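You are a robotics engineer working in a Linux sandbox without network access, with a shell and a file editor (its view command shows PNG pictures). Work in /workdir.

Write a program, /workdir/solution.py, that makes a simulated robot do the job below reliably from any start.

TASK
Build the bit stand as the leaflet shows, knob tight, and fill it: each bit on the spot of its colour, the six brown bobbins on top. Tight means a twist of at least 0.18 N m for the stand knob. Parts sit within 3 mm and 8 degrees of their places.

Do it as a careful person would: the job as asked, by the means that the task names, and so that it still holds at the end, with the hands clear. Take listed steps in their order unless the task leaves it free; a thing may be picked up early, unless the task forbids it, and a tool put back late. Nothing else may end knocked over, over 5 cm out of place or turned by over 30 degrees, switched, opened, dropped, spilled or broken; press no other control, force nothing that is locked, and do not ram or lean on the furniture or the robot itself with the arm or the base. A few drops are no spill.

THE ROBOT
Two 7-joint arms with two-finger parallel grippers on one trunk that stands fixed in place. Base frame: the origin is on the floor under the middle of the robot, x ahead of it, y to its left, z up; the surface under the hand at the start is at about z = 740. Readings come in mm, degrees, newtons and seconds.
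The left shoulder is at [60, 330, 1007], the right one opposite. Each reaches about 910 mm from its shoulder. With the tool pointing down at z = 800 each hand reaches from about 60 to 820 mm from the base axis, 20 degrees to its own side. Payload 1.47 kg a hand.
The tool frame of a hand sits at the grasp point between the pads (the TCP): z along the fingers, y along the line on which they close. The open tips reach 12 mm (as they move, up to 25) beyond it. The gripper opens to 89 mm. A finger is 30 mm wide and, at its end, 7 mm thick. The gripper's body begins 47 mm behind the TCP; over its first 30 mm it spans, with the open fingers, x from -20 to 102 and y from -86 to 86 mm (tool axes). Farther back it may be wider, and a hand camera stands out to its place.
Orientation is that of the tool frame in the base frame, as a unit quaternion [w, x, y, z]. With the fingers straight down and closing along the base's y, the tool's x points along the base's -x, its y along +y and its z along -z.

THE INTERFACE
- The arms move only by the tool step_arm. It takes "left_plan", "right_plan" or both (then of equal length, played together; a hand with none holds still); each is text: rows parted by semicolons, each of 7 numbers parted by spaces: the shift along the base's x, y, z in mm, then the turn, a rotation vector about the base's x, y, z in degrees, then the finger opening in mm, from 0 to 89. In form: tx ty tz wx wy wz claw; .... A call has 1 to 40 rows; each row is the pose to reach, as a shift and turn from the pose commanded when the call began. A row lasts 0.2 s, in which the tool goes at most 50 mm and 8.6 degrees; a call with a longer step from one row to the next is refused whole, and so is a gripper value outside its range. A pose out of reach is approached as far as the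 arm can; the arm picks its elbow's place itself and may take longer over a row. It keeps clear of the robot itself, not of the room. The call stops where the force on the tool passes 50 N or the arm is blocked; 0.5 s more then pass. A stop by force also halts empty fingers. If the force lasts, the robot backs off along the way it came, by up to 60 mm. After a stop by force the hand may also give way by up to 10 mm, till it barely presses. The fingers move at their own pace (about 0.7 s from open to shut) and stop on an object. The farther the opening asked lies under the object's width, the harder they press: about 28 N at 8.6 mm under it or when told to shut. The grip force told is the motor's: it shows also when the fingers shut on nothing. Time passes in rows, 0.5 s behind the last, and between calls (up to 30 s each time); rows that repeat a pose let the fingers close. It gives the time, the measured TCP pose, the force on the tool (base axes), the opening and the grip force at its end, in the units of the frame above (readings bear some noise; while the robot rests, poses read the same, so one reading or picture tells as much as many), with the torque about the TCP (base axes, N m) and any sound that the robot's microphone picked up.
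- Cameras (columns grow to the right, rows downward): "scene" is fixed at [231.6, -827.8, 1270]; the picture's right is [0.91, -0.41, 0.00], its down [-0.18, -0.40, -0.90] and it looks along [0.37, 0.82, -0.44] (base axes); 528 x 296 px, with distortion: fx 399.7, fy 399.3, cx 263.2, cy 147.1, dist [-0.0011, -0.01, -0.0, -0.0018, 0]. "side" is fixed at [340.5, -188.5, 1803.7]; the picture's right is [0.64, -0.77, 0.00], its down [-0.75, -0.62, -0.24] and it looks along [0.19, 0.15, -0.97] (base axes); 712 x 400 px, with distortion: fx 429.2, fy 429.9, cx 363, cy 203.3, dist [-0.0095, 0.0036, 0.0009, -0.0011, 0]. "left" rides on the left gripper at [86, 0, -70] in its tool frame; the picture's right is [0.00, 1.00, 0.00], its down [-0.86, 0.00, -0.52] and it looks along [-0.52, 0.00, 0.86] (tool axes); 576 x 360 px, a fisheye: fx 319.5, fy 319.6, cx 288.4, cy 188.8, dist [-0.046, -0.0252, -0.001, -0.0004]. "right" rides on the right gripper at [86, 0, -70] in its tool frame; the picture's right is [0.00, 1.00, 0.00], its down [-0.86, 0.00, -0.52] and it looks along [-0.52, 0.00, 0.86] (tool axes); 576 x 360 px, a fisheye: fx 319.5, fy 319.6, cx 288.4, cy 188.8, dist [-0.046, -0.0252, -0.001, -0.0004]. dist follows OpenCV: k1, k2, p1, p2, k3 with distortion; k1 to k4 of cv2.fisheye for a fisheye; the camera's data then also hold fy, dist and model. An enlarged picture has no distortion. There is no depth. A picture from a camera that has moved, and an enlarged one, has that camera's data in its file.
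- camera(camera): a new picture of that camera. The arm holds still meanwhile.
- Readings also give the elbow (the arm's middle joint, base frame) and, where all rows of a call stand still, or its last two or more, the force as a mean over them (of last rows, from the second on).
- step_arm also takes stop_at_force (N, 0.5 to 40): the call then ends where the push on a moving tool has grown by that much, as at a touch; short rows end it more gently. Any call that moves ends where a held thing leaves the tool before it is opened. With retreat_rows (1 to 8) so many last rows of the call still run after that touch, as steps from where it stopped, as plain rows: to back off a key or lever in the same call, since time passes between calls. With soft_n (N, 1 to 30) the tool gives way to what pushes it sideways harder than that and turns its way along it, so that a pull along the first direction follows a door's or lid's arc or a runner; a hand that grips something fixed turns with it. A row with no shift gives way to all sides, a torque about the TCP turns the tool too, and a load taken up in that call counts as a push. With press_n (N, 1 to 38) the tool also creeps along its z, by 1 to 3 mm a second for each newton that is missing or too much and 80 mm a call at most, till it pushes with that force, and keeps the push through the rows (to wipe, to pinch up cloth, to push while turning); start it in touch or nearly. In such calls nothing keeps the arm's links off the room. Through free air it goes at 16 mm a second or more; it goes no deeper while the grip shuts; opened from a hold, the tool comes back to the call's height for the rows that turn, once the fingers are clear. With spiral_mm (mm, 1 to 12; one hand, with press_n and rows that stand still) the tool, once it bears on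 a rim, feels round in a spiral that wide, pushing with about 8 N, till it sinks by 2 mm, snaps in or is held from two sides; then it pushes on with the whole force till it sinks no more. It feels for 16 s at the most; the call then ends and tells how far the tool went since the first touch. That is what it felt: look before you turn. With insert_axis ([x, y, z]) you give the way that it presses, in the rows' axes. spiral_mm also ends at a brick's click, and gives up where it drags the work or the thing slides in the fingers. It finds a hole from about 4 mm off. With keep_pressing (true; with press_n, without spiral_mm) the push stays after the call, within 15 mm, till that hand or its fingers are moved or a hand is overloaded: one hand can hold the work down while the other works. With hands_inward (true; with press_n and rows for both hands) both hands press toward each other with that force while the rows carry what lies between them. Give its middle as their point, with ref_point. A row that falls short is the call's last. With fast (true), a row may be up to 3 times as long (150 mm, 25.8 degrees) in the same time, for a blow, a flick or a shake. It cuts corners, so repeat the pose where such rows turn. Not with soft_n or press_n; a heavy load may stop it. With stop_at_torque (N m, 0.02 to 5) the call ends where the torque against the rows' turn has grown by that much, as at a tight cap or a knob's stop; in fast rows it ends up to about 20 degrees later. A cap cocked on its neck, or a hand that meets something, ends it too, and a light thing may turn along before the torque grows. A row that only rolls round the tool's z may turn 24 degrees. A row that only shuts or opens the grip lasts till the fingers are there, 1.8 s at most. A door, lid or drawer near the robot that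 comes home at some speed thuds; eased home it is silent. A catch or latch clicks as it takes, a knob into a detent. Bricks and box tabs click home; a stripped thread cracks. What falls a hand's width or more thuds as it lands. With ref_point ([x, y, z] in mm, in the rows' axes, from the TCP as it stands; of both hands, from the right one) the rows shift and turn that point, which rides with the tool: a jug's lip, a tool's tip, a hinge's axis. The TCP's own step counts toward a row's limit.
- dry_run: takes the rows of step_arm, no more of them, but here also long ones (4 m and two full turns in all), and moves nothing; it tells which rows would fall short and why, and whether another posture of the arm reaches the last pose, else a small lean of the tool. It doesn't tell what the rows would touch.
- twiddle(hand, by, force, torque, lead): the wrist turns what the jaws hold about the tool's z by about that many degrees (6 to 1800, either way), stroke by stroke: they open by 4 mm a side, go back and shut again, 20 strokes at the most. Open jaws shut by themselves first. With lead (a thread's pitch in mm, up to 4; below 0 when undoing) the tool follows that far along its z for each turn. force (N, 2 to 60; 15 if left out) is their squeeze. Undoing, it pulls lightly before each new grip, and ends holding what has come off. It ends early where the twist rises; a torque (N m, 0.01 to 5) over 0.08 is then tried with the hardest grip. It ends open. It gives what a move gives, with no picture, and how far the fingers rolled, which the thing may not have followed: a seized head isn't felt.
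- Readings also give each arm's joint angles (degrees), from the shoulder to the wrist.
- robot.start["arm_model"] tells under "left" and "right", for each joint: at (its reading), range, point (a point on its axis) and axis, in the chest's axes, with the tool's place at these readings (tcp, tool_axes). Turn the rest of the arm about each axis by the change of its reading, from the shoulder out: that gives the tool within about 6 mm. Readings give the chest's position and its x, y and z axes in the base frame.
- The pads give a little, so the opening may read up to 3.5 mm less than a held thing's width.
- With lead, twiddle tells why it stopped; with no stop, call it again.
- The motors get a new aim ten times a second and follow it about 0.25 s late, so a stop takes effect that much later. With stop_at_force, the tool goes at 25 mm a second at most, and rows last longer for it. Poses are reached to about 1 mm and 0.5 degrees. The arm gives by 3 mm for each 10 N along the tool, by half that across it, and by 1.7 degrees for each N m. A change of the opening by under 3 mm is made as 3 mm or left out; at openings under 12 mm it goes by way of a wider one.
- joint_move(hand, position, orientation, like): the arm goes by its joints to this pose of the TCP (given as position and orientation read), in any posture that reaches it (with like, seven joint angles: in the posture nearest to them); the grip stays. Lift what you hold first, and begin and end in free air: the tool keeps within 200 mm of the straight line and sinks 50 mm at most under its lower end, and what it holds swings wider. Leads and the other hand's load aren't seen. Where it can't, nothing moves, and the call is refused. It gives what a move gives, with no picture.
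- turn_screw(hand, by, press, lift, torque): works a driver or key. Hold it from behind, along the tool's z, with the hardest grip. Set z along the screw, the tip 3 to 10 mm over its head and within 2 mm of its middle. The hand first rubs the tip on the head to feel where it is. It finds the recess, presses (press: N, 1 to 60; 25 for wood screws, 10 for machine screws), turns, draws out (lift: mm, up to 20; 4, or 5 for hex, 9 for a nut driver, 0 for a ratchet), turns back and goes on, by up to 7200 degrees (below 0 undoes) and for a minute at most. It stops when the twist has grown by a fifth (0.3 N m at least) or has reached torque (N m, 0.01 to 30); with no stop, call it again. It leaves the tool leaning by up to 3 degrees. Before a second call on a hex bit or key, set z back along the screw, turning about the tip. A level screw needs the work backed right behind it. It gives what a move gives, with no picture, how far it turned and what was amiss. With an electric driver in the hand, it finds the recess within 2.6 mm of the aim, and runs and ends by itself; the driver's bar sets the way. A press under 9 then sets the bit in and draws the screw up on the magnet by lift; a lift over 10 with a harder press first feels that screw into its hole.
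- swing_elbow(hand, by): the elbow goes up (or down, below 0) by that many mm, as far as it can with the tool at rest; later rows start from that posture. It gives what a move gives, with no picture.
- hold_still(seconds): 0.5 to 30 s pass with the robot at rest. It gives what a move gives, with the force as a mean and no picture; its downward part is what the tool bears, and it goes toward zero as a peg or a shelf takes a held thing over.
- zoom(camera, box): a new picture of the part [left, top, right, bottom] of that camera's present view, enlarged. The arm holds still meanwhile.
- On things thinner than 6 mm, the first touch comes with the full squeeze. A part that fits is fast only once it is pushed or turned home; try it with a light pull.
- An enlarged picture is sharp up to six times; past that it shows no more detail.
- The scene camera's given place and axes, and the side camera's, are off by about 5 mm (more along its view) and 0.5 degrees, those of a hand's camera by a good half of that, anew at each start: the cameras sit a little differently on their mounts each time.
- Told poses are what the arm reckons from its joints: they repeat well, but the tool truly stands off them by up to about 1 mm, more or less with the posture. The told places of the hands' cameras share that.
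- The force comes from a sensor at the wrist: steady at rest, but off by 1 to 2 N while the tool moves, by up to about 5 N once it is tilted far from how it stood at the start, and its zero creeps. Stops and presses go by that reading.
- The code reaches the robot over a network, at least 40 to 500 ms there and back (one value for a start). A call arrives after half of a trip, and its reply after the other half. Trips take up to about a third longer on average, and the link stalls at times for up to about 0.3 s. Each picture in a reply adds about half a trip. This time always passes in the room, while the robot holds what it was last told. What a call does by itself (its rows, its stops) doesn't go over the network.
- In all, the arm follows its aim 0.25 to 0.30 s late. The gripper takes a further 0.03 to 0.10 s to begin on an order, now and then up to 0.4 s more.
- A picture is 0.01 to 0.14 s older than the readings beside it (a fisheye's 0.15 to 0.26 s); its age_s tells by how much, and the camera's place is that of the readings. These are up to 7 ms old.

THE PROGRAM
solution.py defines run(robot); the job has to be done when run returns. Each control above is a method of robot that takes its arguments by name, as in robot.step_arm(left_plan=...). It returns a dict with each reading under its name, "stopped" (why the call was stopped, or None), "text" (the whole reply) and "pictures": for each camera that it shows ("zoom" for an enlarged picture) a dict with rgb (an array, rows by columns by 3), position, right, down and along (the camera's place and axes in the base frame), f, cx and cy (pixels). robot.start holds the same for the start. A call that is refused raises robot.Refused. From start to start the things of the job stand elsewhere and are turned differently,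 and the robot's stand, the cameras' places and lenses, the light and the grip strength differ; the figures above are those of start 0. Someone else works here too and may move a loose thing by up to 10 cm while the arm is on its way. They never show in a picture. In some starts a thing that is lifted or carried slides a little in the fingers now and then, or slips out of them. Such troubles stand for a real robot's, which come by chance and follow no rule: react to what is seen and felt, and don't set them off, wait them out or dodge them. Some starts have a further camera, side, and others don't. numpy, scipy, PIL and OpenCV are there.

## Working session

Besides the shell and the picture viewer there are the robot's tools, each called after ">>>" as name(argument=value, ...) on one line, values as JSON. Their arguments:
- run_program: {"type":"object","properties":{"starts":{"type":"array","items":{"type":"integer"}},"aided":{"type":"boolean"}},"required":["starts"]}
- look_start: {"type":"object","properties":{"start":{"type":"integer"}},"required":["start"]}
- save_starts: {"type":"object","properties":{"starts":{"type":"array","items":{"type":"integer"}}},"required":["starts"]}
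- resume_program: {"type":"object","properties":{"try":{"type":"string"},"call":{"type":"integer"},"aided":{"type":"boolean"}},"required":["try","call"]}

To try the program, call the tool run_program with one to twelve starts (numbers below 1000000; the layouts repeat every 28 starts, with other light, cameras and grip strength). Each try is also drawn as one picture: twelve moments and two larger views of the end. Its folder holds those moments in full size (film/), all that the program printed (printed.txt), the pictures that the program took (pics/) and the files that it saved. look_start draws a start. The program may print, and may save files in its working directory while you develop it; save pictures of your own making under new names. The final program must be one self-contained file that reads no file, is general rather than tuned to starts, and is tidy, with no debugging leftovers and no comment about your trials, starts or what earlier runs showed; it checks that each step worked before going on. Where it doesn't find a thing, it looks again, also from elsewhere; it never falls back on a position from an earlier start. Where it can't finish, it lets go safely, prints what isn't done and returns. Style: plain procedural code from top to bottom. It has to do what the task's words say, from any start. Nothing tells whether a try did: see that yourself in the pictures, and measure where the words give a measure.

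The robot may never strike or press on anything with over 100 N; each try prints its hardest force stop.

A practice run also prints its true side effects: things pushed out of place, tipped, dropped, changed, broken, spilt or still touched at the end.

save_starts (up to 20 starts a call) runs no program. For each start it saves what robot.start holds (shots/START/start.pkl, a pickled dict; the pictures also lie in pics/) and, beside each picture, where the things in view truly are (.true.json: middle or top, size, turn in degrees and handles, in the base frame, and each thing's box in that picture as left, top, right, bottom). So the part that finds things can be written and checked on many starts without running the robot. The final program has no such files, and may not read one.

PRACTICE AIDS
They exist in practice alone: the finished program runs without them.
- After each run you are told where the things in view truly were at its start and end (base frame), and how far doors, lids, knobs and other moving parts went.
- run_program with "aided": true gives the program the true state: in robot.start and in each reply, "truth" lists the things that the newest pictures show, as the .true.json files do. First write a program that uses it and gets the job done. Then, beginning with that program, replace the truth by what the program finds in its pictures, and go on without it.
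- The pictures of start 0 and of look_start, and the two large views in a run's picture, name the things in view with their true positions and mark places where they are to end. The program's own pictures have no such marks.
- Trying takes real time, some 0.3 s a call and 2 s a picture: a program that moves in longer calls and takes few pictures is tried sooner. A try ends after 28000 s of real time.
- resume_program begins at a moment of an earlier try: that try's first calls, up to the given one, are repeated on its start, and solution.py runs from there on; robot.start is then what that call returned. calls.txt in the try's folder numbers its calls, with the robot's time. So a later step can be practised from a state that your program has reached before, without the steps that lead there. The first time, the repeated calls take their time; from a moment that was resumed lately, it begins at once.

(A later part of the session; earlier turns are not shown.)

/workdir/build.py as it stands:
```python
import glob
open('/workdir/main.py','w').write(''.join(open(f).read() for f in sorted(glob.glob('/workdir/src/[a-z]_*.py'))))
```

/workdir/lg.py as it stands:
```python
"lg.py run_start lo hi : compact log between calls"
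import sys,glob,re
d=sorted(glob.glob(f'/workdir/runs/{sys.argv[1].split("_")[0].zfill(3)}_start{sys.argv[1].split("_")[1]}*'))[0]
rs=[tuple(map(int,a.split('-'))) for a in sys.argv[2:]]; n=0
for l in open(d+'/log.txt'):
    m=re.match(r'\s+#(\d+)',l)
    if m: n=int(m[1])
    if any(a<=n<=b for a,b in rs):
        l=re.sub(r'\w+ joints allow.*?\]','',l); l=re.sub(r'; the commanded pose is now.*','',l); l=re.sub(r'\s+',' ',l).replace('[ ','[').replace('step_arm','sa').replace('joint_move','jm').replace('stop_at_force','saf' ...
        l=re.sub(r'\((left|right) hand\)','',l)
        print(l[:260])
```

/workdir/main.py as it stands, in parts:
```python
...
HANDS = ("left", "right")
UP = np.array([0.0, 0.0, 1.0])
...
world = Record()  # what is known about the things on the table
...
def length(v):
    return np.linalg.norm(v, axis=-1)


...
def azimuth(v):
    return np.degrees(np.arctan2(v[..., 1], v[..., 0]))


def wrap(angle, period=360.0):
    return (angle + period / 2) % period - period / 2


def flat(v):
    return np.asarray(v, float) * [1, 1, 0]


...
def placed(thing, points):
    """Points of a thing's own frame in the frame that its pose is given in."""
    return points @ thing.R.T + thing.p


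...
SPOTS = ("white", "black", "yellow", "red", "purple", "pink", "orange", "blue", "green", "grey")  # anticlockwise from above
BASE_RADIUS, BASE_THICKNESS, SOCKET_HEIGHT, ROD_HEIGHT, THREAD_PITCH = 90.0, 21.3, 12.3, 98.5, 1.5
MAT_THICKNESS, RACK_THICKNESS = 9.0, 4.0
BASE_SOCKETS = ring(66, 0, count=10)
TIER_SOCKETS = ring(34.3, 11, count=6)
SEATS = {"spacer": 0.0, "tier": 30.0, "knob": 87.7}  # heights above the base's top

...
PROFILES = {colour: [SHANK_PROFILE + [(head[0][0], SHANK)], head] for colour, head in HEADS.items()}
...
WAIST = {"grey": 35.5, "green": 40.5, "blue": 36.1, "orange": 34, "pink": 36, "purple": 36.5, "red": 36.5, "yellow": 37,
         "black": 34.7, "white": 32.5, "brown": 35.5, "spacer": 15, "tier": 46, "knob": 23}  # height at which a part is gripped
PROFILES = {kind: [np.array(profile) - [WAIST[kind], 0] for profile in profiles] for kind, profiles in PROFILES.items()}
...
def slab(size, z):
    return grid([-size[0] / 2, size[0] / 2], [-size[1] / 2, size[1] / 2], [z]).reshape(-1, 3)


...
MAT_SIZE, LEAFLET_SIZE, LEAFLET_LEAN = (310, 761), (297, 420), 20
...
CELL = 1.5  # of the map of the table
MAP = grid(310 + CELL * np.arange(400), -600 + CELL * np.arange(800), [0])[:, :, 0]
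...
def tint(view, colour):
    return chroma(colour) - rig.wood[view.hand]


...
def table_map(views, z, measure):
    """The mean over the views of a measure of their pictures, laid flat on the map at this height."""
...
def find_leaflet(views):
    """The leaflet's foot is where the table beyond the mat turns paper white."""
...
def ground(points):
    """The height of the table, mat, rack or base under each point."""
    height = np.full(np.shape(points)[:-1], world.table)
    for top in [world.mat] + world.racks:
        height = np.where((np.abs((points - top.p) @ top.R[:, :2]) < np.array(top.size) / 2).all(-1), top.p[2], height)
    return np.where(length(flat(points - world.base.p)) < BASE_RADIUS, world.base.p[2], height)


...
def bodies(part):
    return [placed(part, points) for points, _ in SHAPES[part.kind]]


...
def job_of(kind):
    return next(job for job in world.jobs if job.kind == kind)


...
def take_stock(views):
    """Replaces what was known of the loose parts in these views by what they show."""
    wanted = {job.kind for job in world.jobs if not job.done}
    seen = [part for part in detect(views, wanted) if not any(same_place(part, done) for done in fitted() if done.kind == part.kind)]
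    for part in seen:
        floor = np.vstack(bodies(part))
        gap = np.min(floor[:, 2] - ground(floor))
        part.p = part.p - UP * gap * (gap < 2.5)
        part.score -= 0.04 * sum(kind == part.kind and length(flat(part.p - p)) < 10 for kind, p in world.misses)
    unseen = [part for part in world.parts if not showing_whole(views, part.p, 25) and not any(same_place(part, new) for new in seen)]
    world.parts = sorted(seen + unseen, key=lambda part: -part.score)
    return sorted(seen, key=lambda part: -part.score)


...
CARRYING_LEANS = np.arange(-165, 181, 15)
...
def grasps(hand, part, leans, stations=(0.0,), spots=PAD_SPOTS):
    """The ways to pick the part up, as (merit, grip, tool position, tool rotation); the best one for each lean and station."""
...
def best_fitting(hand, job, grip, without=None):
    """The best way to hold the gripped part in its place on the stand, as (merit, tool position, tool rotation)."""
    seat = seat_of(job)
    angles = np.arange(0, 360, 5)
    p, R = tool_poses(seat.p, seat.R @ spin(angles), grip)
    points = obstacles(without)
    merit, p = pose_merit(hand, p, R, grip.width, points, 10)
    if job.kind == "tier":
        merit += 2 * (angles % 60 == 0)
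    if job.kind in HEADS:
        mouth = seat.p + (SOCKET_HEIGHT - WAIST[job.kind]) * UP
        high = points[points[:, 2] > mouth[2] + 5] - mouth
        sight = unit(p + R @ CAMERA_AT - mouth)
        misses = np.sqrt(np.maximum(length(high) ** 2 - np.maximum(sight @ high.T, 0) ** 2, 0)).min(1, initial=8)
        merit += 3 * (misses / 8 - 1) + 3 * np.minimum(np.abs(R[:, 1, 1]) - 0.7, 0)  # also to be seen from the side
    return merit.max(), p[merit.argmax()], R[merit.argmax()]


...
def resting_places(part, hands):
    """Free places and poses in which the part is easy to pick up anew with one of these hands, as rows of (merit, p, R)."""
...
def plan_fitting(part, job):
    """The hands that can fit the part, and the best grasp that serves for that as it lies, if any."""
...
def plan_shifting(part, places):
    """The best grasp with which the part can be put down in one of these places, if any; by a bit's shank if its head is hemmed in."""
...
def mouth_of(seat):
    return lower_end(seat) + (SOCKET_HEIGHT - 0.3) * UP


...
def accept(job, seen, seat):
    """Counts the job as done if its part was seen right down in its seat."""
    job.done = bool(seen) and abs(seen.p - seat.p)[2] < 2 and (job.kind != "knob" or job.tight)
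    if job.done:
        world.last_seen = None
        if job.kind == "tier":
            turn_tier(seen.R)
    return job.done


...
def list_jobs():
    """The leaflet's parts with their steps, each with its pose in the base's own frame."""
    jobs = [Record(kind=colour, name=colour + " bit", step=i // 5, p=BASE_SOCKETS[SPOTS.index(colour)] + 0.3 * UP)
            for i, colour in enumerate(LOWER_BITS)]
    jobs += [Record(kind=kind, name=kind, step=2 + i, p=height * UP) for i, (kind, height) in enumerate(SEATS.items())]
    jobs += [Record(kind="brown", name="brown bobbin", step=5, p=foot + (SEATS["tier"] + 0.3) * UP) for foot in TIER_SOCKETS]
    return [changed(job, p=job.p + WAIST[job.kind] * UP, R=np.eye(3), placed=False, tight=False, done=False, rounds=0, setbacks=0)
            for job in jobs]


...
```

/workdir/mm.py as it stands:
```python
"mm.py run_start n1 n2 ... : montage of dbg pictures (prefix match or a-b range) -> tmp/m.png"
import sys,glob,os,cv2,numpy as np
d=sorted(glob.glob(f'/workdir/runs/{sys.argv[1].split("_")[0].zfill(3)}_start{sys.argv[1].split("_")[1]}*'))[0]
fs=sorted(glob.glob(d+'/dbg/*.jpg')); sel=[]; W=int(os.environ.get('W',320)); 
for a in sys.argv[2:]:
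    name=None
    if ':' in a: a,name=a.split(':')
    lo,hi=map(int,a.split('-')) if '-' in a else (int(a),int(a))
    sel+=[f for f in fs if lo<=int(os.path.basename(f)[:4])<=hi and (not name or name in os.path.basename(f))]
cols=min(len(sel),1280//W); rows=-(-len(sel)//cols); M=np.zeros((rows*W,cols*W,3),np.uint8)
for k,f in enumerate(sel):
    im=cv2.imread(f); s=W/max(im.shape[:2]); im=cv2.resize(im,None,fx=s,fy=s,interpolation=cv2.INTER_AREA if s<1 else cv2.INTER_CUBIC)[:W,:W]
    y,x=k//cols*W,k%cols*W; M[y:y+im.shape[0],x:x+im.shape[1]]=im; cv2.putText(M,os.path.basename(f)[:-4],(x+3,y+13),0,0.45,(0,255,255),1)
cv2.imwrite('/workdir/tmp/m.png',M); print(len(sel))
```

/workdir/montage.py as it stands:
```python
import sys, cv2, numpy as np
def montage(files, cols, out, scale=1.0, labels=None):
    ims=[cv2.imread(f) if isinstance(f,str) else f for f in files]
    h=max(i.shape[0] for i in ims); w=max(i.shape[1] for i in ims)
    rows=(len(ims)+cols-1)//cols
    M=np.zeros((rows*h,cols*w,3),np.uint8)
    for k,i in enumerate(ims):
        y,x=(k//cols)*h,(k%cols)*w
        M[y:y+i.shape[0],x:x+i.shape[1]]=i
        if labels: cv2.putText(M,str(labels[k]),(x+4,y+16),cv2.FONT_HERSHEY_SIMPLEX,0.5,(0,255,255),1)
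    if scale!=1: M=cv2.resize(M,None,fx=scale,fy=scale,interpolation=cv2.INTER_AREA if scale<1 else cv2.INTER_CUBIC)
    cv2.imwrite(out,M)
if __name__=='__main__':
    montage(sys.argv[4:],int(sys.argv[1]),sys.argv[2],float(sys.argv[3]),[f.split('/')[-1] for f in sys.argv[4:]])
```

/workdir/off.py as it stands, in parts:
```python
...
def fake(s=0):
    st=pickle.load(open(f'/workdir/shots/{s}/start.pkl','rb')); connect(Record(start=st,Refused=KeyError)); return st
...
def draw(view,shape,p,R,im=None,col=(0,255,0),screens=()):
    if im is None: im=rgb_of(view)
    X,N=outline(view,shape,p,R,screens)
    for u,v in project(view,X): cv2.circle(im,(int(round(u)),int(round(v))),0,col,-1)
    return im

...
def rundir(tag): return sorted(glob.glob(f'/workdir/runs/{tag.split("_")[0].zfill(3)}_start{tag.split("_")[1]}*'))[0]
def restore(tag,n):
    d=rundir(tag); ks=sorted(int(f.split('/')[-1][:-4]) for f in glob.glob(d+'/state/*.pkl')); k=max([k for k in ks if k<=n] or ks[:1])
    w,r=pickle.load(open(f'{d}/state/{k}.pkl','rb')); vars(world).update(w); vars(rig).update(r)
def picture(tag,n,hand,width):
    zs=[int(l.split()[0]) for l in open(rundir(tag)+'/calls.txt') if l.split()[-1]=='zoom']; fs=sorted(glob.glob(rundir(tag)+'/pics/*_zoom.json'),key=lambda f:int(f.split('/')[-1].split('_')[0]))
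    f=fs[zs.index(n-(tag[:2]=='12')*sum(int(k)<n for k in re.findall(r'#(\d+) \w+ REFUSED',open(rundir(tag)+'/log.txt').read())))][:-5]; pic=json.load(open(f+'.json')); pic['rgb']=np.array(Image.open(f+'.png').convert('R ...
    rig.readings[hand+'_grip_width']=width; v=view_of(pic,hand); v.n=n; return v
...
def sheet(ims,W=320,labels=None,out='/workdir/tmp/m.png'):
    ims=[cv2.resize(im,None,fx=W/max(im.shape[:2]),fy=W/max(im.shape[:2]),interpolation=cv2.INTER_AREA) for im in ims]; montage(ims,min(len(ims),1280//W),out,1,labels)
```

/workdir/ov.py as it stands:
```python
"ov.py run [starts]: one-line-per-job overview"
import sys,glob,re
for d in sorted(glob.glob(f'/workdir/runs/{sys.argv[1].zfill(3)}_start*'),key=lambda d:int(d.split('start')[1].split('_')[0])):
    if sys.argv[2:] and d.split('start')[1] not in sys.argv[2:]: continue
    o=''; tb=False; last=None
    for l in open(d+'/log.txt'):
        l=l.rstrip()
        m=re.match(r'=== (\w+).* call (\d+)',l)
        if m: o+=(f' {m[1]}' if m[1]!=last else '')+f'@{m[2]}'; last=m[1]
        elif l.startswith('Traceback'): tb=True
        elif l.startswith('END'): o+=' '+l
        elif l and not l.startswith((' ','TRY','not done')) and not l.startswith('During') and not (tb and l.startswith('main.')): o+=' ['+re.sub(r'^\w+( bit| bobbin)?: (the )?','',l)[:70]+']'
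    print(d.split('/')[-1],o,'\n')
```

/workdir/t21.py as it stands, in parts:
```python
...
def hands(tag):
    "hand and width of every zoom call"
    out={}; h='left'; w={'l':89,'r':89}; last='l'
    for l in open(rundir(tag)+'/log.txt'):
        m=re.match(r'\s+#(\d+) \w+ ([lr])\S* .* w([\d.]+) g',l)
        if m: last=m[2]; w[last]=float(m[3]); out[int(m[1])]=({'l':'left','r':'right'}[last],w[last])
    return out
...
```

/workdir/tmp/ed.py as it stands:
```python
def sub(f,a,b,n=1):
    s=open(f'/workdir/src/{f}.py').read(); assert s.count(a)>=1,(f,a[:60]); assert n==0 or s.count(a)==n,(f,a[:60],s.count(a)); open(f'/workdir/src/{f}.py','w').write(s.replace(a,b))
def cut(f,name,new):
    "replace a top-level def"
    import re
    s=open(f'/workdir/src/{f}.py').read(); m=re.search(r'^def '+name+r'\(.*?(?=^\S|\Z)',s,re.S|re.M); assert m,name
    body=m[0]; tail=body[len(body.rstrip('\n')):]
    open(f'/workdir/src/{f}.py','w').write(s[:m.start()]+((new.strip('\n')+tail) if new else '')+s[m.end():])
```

```bash
cd /workdir/tmp && cat > e1.py <<'EOF'
from ed import *
sub('i_job','''p=BASE_SOCKETS[SPOTS.index(colour)] + 0.3 * UP)''','''p=BASE_SOCKETS[SPOTS.index(colour)] + SOCKET_FLOOR * UP)''')
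sub('i_job','''(SEATS["tier"] + 0.3) * UP''','''(SEATS["tier"] + SOCKET_FLOOR) * UP''')
sub('h_act','''(SOCKET_HEIGHT - 0.3) * UP''','''(SOCKET_HEIGHT - SOCKET_FLOOR) * UP''')
sub('h_act','''abs(seen.p - seat.p)[2] < 2 and''','''-4 < (seen.p - seat.p)[2] < 2 and''')
sub('d_models','''BASE_RADIUS, BASE_THICKNESS, SOCKET_HEIGHT, ROD_HEIGHT, THREAD_PITCH = 90.0, 21.3, 12.3, 98.5, 1.5
''','''BASE_RADIUS, BASE_THICKNESS, ROD_HEIGHT, THREAD_PITCH = 90.0, 21.3, 98.5, 1.5
SOCKET_HEIGHT, SOCKET_FLOOR = 12.3, -0.5  # above the wood
''')
sub('d_models','''"tier": 30.0,''','''"tier": 30.3,''')
sub('g_plan','''        mouth = seat.p + (SOCKET_HEIGHT - WAIST[job.kind]) * UP
''','''        mouth = mouth_of(seat)
''')
EOF
python e1.py; cd .. && python build.py;  python lg.py 17_7 544-604 | grep -v " jm \| sa [lr][36] " | cut -c1-250 | head -40; W=320 python mm.py 17_7 544-604
```

```text
=== pink bit call 544 t1016 real 1251 cpu 59 
 stock 1.9s pink71@630,58,773/-0.0 
 plan_fitting 0.5s <kind=pink p=[629.95 58.15 773.11] R=[-1. 0.07 -0.03] score=0.71> [[right, left], [left, <kind=pink p=[-11. 0. 18.5] R=[-0.57 0. -0.82] lean=35 station=0.00>, [621.3 68.61 789.81], z[0.81 -0.35 -0.47]]] 
 fit hover_over n[556] d[2.17 3.91 0. ] t[-0.06 -1.46 -0.86] s0.37 
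 fit hover_over n[556] d[-1. 0.11 0. ] t[0.01 -0.03 -0.19] s0.46 
 plan_fitting 0.4s <kind=pink p=[631.13 62.17 773.11] R=[-0.99 0.09 -0.06] score=0.71> [[right, left], [left, <kind=pink p=[-11. 0. 20.] R=[-0.57 0. -0.82] lean=35 station=0.00>, [621.02 73.37 790.24], z[0.82 -0.36 -0.45]]] 
 fit hover_over n[562] d[-2.17 4.14 0. ] t[-0.01 1.1 1.76] s0.73 
 fit hover_over n[562] d[-0.19 0. 0. ] t[0. 0.04 0.05] s0.81 
 plan_fitting 0.5s <kind=pink p=[628.77 66.32 773.11] R=[-1. 0.06 -0.04] score=0.71> [[right, left], [left, <kind=pink p=[-11. 0. 17.] R=[-0.57 0. -0.82] lean=35 station=0.00>, [621.11 76.16 789.06], z[0.82 -0.34 -0.47]]] 
 fit hover_over n[568] d[-0.61 1.5 0. ] t[-0.16 -0.55 2.37] s0.81 
 fit hover_over n[568] d[0.03 0.02 0. ] t[-0.04 -0.54 0.59] s0.81 
 #569 sa l1 t1070 p[620.5 77.8 820.7] w20.9 g0.2 F[-2.2 -1.3 -1.1] M0.26 J[28 42 0 130 10 -55 32] 
 #570 sa l12 {'saf': 3} t1073 p[619.8 77.2 789.3] w20.9 g0.0 F[-2. -1.6 -0.9] M0.27 J[28 48 0 127 10 -58 33] 
 #572 sa l2 t1076 p[619.4 78.1 838.3] w0.0 g22.7 F[-1.8 -1.3 -0.4] M0.24 J[28 38 0 131 10 -53 32] 
pink bit: the pink part is not in the fingers 
=== pink bit call 573 t1078 real 1317 cpu 63 
 stock 2.4s pink60@630,58,772/-0.0 
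 plan_fitting 0.5s <kind=pink p=[629.98 58.33 771.52] R=[-1. 0.07 -0.03] score=0.60> [[right, left], [right, <kind=pink p=[-13. 0. 20.] R=[-0.57 0. -0.82] lean=35 station=0.00>, [621.37 70.03 790.44], z[0.81 -0.35 -0.48]]] 
 fit hover_over n[586] d[-1.83 3.61 0. ] t[0.01 -0.02 -0.03] s0.59 
 fit hover_over n[586] d[-0.07 0. 0. ] t[-0. -0.02 -0.03] s0.60 
 plan_fitting 0.5s <kind=pink p=[628.08 61.95 771.52] R=[-1. 0.07 -0.03] score=0.60> [[right, left], [left, <kind=pink p=[-11. 0. 21.] R=[-0.57 0. -0.82] lean=35 station=0.00>, [617.5 73.27 789.46], z[0.81 -0.35 -0.47]]] 
 fit hover_over n[593] d[1.05 3.54 0. ] t[0.04 0.44 -0.21] s0.40 
 fit hover_over n[593] d[-1.26 0.12 0. ] t[0.02 0.31 0.48] s0.48 
 plan_fitting 0.5s <kind=pink p=[627.87 65.61 771.52] R=[-1. 0.07 -0.01] score=0.60> [[right, left], [left, <kind=pink p=[-9. 0. 20.] R=[-0.5 0. -0.87] lean=30 station=0.00>, [615.47 75.37 786.76], z[0.85 -0.31 -0.42]]] 
 fit hover_over n[599] d[-1.03 1.22 0. ] t[-0.03 -0.28 2.1 ] s0.57 
 fit hover_over n[599] d[-0.19 -0. 0. ] t[0.04 1.84 1.03] s0.72 
 #600 sa l1 t1140 p[614.2 75.7 819.7] w20.3 g0.1 F[-2. -1.6 -1.1] M0.27 J[30 42 0 130 15 -56 31] 
 #601 sa l12 {'saf': 3} t1143 p[614. 75.7 787. ] w20.3 g0.0 F[-2.3 -1.2 -1.2] M0.23 J[31 48 -1 127 14 -59 33] 
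 #603 sa l2 t1146 p[613.7 75.7 836.8] w0.0 g22.7 F[-2. -1.7 -1.1] M0.29 J[31 39 0 132 15 -54 31] 
pink bit: the pink part is not in the fingers 
Traceback (most recent call last): 
 File "/workdir/main.py", line 1846, in do_step 
 work_on(job) 
 ~~~~~~~^^^^^ 
 File "/workdir/trial.py", line 63, in work_on 
 return w0(job) 
 File "/workdir/main.py", line 1810, in work_on 
 pick(part, *grasp[:2]) 
 ~~~~^^^^^^^^^^^^^^^^^^ 
 File "/workdir/main.py", line 1422, in pick 
10
```

View /workdir/tmp/m.png

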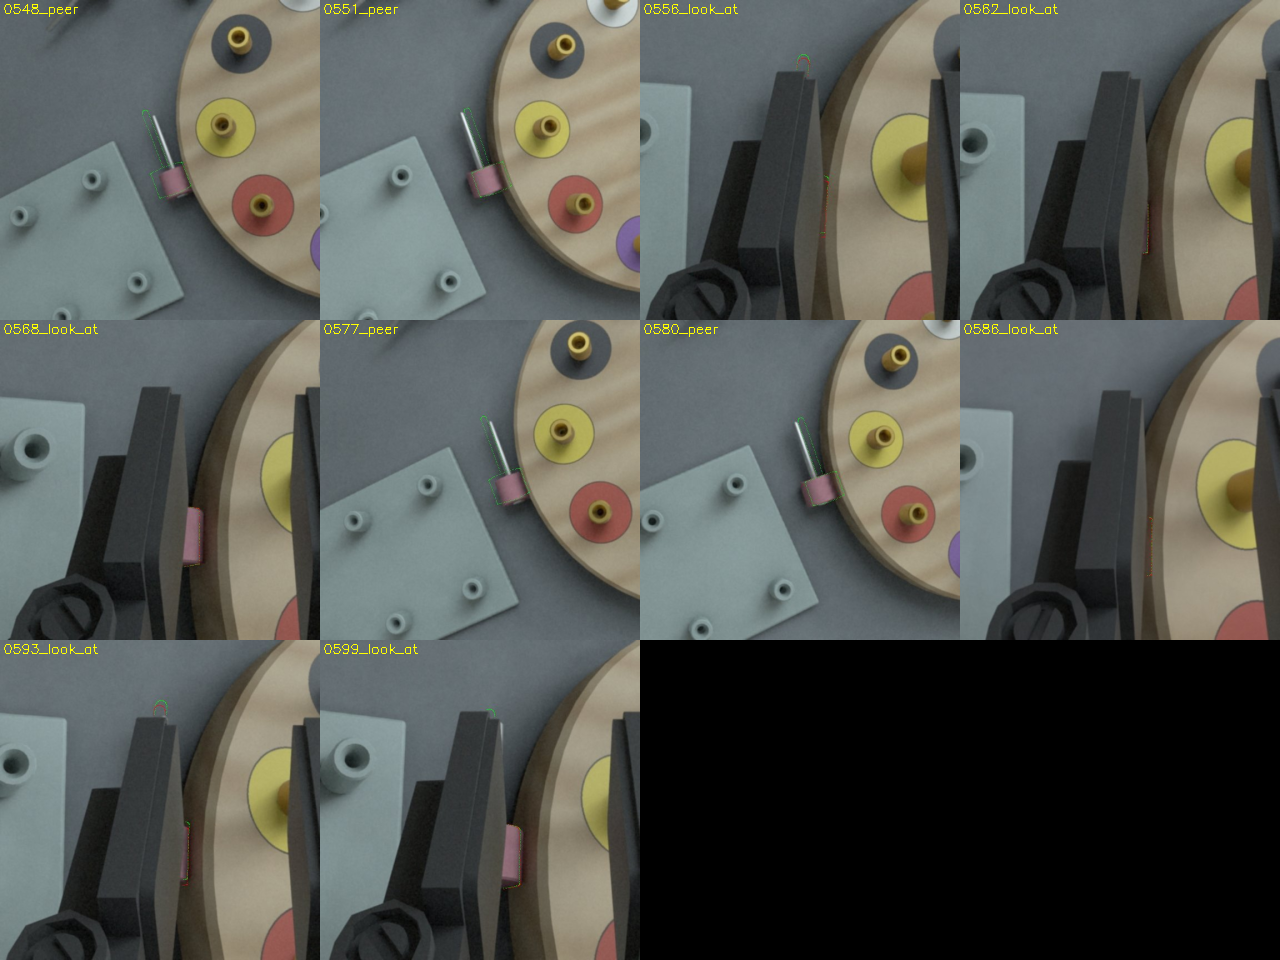

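```bash
cd /workdir/tmp && cat > e1.py <<'EOF'
from ed import *
sub('f_survey','''        floor = np.vstack(bodies(part))
        gap = np.min(floor[:, 2] - ground(floor))
        part.p = part.p - UP * gap * (gap < 2.5)
''','''        z, radius = np.vstack(PROFILES[part.kind]).T
        core = placed(part, np.outer(z, UP))
        gap = np.min(core[:, 2] - radius * length(flat(part.R[:, 2])) - ground(core))
        part.p = part.p - UP * gap * (-7 < gap < 2.5)
''')
EOF
python e1.py; cd .. && python build.py; python ov.py 17 3;  python lg.py 17_3 99-200 | grep -v " jm \| sa [lr][36] " | cut -c1-250 | head -30; W=320 python mm.py 17_3 100-180
```

```text
017_start3  grey@67 green@105 [left hand did not get where it was sent]@123 [left hand did not get where it was sent]@142 [a pose is out of the left arm's reach] blue@151@175 orange@208@234 pink@267 green@302 [no loose green part is in sight]@388 [no loose green part is in sight]@457 [no loose green part is in sight]@552 [a pose is out of the left arm's reach]@621 [no loose green part is in sight] [dev.Cut: too many setbacks] END calls 714 real 1484 cpu 157 

 #99 sa l1 t166 p[657.7 -88.9 834.8] w21.4 g21.4 F[0.6 -0.2 0.5] M0.05 J[49 58 -9 58 -34 61 -84] 
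 #100 sa l12 {'saf': 9, 'soft_n': 2} t169 p[658. -89.7 817.1] w21.4 g20.8 F[0.5 -0.4 1.1] M0.07 J[50 60 -9 58 -34 60 -82] STOP row 12 : touch; the commanded pose now lies on the row's line, as far along as the tool got 
 sunk [-0.23 -0.06 12.96] 
 #102 sa l1 t172 p[658.3 -89.6 842.4] w26.4 g0.1 F[0.4 -0.5 0.5] M0.06 J[50 58 -9 57 -34 62 -84] 
 seat grey (array([0.44, 0.25, -0.67]), 0.67) 
=== green bit call 105 t175 real 279 cpu 23 
 stock 1.7s brown68@756,99,758/0.0 green63@786,155,748/-0.7 
 plan_fitting 0.3s <kind=green p=[785.74 154.88 748.07] R=[0.75 -0.04 -0.66] score=0.63> [[left, right], None] 
 plan_shifting 0.3s [left, <kind=green p=[-11. 0. 18.5] R=[0.5 0. 0.87] lean=-150 station=0>, [790.19 154.67 769.13], z[0.32 -0.02 -0.95]] 
green bit: the left hand did not get where it was sent 
 fit find_base n[120, 123] d[0.45 0.21 0. ] t[0. 0. 0.04] s0.77 
 fit find_base n[120, 123] d[0. -0. 0.] t[0. 0. -0.] s0.80 
=== green bit call 123 t210 real 305 cpu 26 
 stock 1.7s brown67@757,98,763/0.4 green63@786,155,747/-0.8 
 plan_fitting 0.3s <kind=green p=[786.43 154.86 747.19] R=[0.64 -0.05 -0.77] score=0.63> [[left, right], None] 
 plan_shifting 0.2s [left, <kind=green p=[-11. 0. 18.5] R=[0.5 0. 0.87] lean=-150 station=0>, [794.04 154.28 767.31], z[0.17 -0.01 -0.98]] 
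green bit: the left hand did not get where it was sent 
 fit find_base n[139, 142] d[0.46 0.36 0. ] t[0. 0. 0.04] s0.77 
 fit find_base n[139, 142] d[-0. 0. 0.] t[0. 0. -0.] s0.80 
=== green bit call 142 t251 real 332 cpu 29 
 stock 1.7s brown75@756,98,759/0.1 green59@787,155,747/-0.8 
 plan_fitting 0.3s <kind=green p=[786.84 154.75 746.83] R=[0.6 -0.06 -0.8 ] score=0.59> [[left, right], None] 
 plan_shifting 0.3s [left, <kind=green p=[-11. 0. 20.] R=[0.5 0. 0.87] lean=-150 station=0>, [795.31 153.95 768.01], z[0.12 -0.01 -0.99]] 
green bit: a pose is out of the left arm's reach 
=== blue bit call 151 t267 real 345 cpu 32 
 stock 2.0s red82@646,335,759/0.0 blue79@617,293,757/0.1 white65@674,278,764/-0.7 
 plan_fitting 0.5s <kind=blue p=[617.47 293.03 756.69] R=[0.89 0.44 0.06] score=0.79> [[left, right], None] 
 plan_shifting 0.5s [left, <kind=blue p=[9. 0. 21.] R=[0.97 0. -0.26] lean=-75 station=0>, [612.07 293.66 778.88], z[-0.13 -0.2 -0.97]] 
 fit hover_over n[163] d[-1.11 0.17 0. ] t[0.18 -0.38 0.14] s0.71 
 fit hover_over n[163] d[-0. 0.01 0. ] t[-0. 0. 0.02] s0.71 
16
```

View /workdir/tmp/m.png

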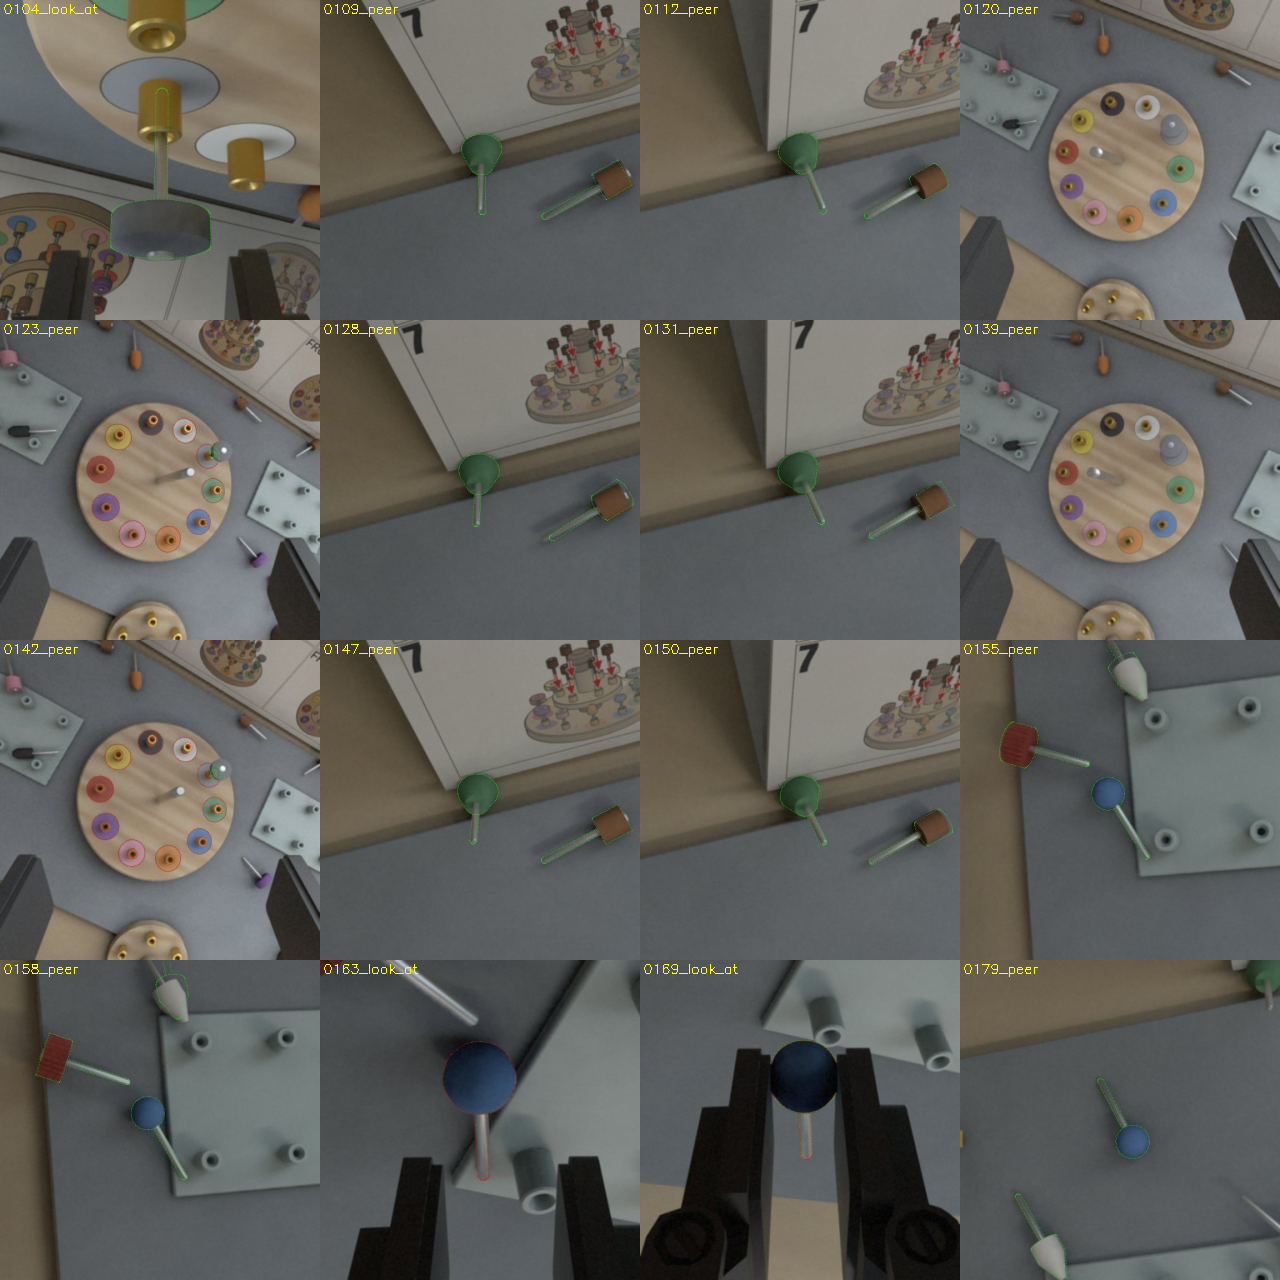

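```bash
cd /workdir && grep -E "^   #(11[3-7]|13[2-6]|151) " runs/017_start3/log.txt | cut -c1-330; grep -E "green" runs/017_start3/log.txt | sed -n '14,60p' | grep -o "green[0-9]*@[^ ]*" | tr '\n' ' '; cat > t26.py <<'EOF'
from off import *
fake(3); restore('17_3',105)
print(world.leaflet.p,world.leaflet.R[:,0],world.leaflet.R[:,1],world.mat.p,world.table)
vs=[picture('17_3',n,'left',88.6) for n in (109,112)]
part=[p for p in take_stock(vs) if p.kind=='green'][0]; print(part)
t=time.time(); hands,f=plan_fitting(part,job_of('green')); print(hands,f)
g=plan_shifting(part,resting_places(part,hands)); print(g,time.time()-t)
print((part.p-world.leaflet.p)@world.leaflet.R)
for h in HANDS:
  for st in ([0],[-12,-19,-27]):
    for m,grip,p,R in grasps(h,part,CARRYING_LEANS,st): print(h,round(m,1),grip.lean,grip.station,p,R[:,2],R[:,0])
ims=[draw(v,[(slab(LEAFLET_SIZE, 0) + [LEAFLET_SIZE[0] / 2, 0, 0], 0)],world.leaflet.p,world.leaflet.R) for v in vs]
sheet(ims,500)
EOF
python t26.py
```

```text
   #113 step_arm l3  t189 p[736.4 215.1 980.2] w24.8 g0.0 F[ 0.7 -0.1  0.1] M-0.01 J[  2  22   6 100  26  26 -23]  
   #114 joint_move l  t191 p[787.4 155.5 975. ] w24.8 g0.1 F[0.3 0.1 0. ] M0.01 J[15 46 -2 55 -3 61 13]  
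   #115 step_arm l6 {'stop_at_force': 5} t199 p[790.2 154.8 806.8] w24.8 g0.0 F[ 0.4 -0.3  0. ] M0.02 J[15 55 -2 67 -4 40 14] STOP stopped in row 6 (left hand): the force on the tool changed by as much as was asked; the commanded pose now lies on the row's line, as far along as the tool got 
   #116 step_arm l6  t201 p[787.2 155.3 975.1] w24.8 g0.1 F[ 0.3  0.2 -0.1] M-0.01 J[15 46 -1 55 -3 61 13]  
   #117 joint_move l  t204 p[ 419.5  499.9 1019.6] w24.8 g0.1 F[ 0.4 -0.1  0.5] M0.01 J[-24 -34  -6 149  18  40 -41]  
   #132 step_arm l3  t228 p[735.5 211.5 980.2] w24.4 g0.0 F[0.6 0.  0.2] M-0.02 J[  2  22   7 101  24  25 -21]  
   #133 joint_move l  t230 p[765.4 160.8 975.2] w24.4 g0.1 F[0.4 0.2 0. ] M0.0 J[14 52 -1 41  0 77 10]  
   #134 step_arm l6 {'stop_at_force': 5} t238 p[792.5 155.1 813.9] w24.4 g0.1 F[ 0.3  0.1 -0.3] M0.01 J[14 65 -1 44  0 61 10] STOP stopped in row 6 (left hand): the force on the tool changed by as much as was asked; the commanded pose now lies on the row's line, as far along as the tool got 
   #135 step_arm l6  t240 p[764.1 162.2 974.6] w24.4 g0.0 F[ 0.3  0.1 -0.8] M0.03 J[14 51 -1 42 -1 77 10]  
   #136 joint_move l  t243 p[ 420.2  499.6 1020. ] w24.4 g0.0 F[ 0.6  0.  -0.4] M0.02 J[-24 -34  -6 149  18  40 -41]  
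   #151 step_arm l3  t267 p[738.3 215.4 980.8] w24.4 g0.0 F[0.4 0.  0.1] M0.0 J[  2  22   7 100  26  26 -23]  
green55@787,155,747/-0.8 [ 789.96 -152.21  739.81] [ 0.34 -0.    0.94] [0. 1. 0.] [620.88 -40.71 748.81] 739.8074124369102
namespace(kind='green', p=array([785.74, 154.88, 748.09]), R=array([[ 0.64,  0.16,  0.75],
       [ 0.28, -0.96, -0.04],
       [ 0.71,  0.24, -0.66]]), score=np.float64(0.626799834505155))
['right', 'left'] None
('left', namespace(kind='green', p=array([-11. ,   0. ,  18.5]), R=array([[ 0.87,  0.  ,  0.5 ],
       [ 0.  ,  1.  ,  0.  ],
       [-0.5 ,  0.  ,  0.87]]), lean=np.int64(-150), station=0, width=np.float64(19.4)), array([790.19, 154.67, 769.15]), array([[ 0.95, -0.05,  0.32],
       [-0.04, -1.  , -0.02],
       [ 0.32, -0.  , -0.95]])) 0.7558696269989014
[  6.24 307.08   7.08]
left 0.5 -165 0 [784.6  154.93 769.59] [ 0.56 -0.03 -0.83] [ 0.83 -0.04  0.56]
left 1.5 -150 0 [790.19 154.67 769.15] [ 0.32 -0.02 -0.95] [ 0.95 -0.04  0.32]
left -1.6 -135 0 [797.07 160.57 769.29] [ 0.07 -0.19 -0.98] [0.99 0.14 0.05]
left -1.7 135 0 [797.07 160.57 769.29] [ 0.07 -0.19 -0.98] [-0.99 -0.14 -0.05]
left 0.9 150 0 [790.19 154.67 769.15] [ 0.32 -0.02 -0.95] [-0.95  0.04 -0.32]
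left -0.0 180 0 [781.52 155.08 769.07] [ 0.75 -0.04 -0.66] [ 0.66 -0.03  0.75]
left -0.8 -165 -19 [765.34 155.84 780.57] [ 0.56 -0.03 -0.83] [ 0.83 -0.04  0.56]
left -1.3 -150 -19 [756.2  156.28 777.59] [ 0.32 -0.02 -0.95] [ 0.95 -0.04  0.32]
left -1.4 -135 -19 [759.12 157.79 779.68] [ 0.07 -0.19 -0.98] [0.99 0.14 0.05]
left -2.0 135 -19 [759.12 157.79 779.68] [ 0.07 -0.19 -0.98] [-0.99 -0.14 -0.05]
left -1.9 150 -19 [756.2  156.28 777.59] [ 0.32 -0.02 -0.95] [-0.95  0.04 -0.32]
left -1.2 165 -19 [765.34 155.84 780.57] [ 0.56 -0.03 -0.83] [-0.83  0.04 -0.56]
left 0.4 180 -19 [760.39 156.08 778.3 ] [ 0.75 -0.04 -0.66] [ 0.66 -0.03  0.75]
left 1.2 -165 -27 [760.99 156.05 783.35] [ 0.56 -0.03 -0.83] [ 0.83 -0.04  0.56]
left 1.6 -150 -27 [753.83 156.39 781.46] [ 0.32 -0.02 -0.95] [ 0.95 -0.04  0.32]
left 1.4 -135 -27 [755.36 156.32 782.25] [ 0.07 -0.   -1.  ] [ 1.   -0.05  0.07]
left 0.7 135 -27 [755.37 157.06 782.22] [ 0.07 -0.1  -0.99] [-1.   -0.05 -0.06]
left 1.0 150 -27 [753.83 156.39 781.46] [ 0.32 -0.02 -0.95] [-0.95  0.04 -0.32]
left 0.9 165 -27 [756.01 156.29 780.01] [ 0.56 -0.03 -0.83] [-0.83  0.04 -0.56]
left 2.0 180 -27 [758.88 156.15 779.62] [ 0.75 -0.04 -0.66] [ 0.66 -0.03  0.75]
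right -1.4 165 -19 [757.4  157.57 777.32] [ 0.89  0.06 -0.46] [0.41 0.35 0.84]
right 0.1 165 -27 [755.49 157.14 777.33] [ 0.89  0.06 -0.46] [0.41 0.35 0.84]
```

```bash
cd /workdir && cat > t27.py <<'EOF'
from off import *
from t21 import hands
import os
ims=[]
for tag in ['17_0','18_1','17_2','17_3','17_5','17_7','17_9','20_12','20_3']:
    fake(int(tag.split('_')[1])); restore(tag,70); H=hands(tag)
    ns=[int(f[:4]) for f in sorted(os.listdir(rundir(tag)+'/dbg')) if 'peer' in f and 20<int(f[:4])<50]
    vs=[picture(tag,n,*H[max(k for k in H if k<n)]) for n in ns]
    old=world.leaflet; find_leaflet(vs); L=world.leaflet
    print(tag,'leaflet in mat',(L.p-world.mat.p)@world.mat.R,wrap(azimuth(L.R[:,1])-azimuth(world.mat.R[:,1])).round(1),'old',(old.p-world.mat.p)@world.mat.R)
    col=table_map(vs,world.table,lambda v,im:np.exp(im)-12)
    paper = table_map(vs, world.table, lambda view, image: 1.0 * (tint(view, image) @ [-1, 1] > 0.17)[..., None])[..., 0] > 0.5
    im=np.clip((col[...,::-1]/255)**.6*255,0,255).astype(np.uint8).copy(); im[paper,0]=255
    for e in (-210,210):
        q=(L.p+e*L.R[:,1]-MAP[0,0])/CELL; cv2.circle(im,(int(q[1]),int(q[0])),4,(0,0,255),-1)
    ims.append(im[::-1,::-1][:150])
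cv2.imwrite('tmp/m.png',np.vstack(ims))
EOF
python t27.py
```

```text
17_0 leaflet in mat [183.53 -71.08  -9.  ] -1.2 old [183.53 -71.08  -9.  ]
18_1 leaflet in mat [180.28 -77.85  -9.  ] -0.9 old [180.28 -77.85  -9.  ]
17_2 leaflet in mat [ 174.95 -103.75   -9.  ] -1.8 old [ 174.95 -103.75   -9.  ]
17_3 leaflet in mat [ 169.06 -111.53   -9.  ] -0.1 old [ 169.06 -111.53   -9.  ]
17_5 leaflet in mat [177.14 -23.34  -9.  ] -1.2 old [177.14 -23.34  -9.  ]
17_7 leaflet in mat [168.84  -1.41  -9.  ] -0.1 old [168.84  -1.41  -9.  ]
17_9 leaflet in mat [178.17  -5.16  -9.  ] 1.3 old [178.17  -5.16  -9.  ]
20_12 leaflet in mat [ 168.89 -104.43   -9.  ] -0.1 old [ 168.89 -104.43   -9.  ]
20_3 leaflet in mat [ 168.62 -106.6    -9.  ] -0.1 old [ 168.62 -106.6    -9.  ]
```

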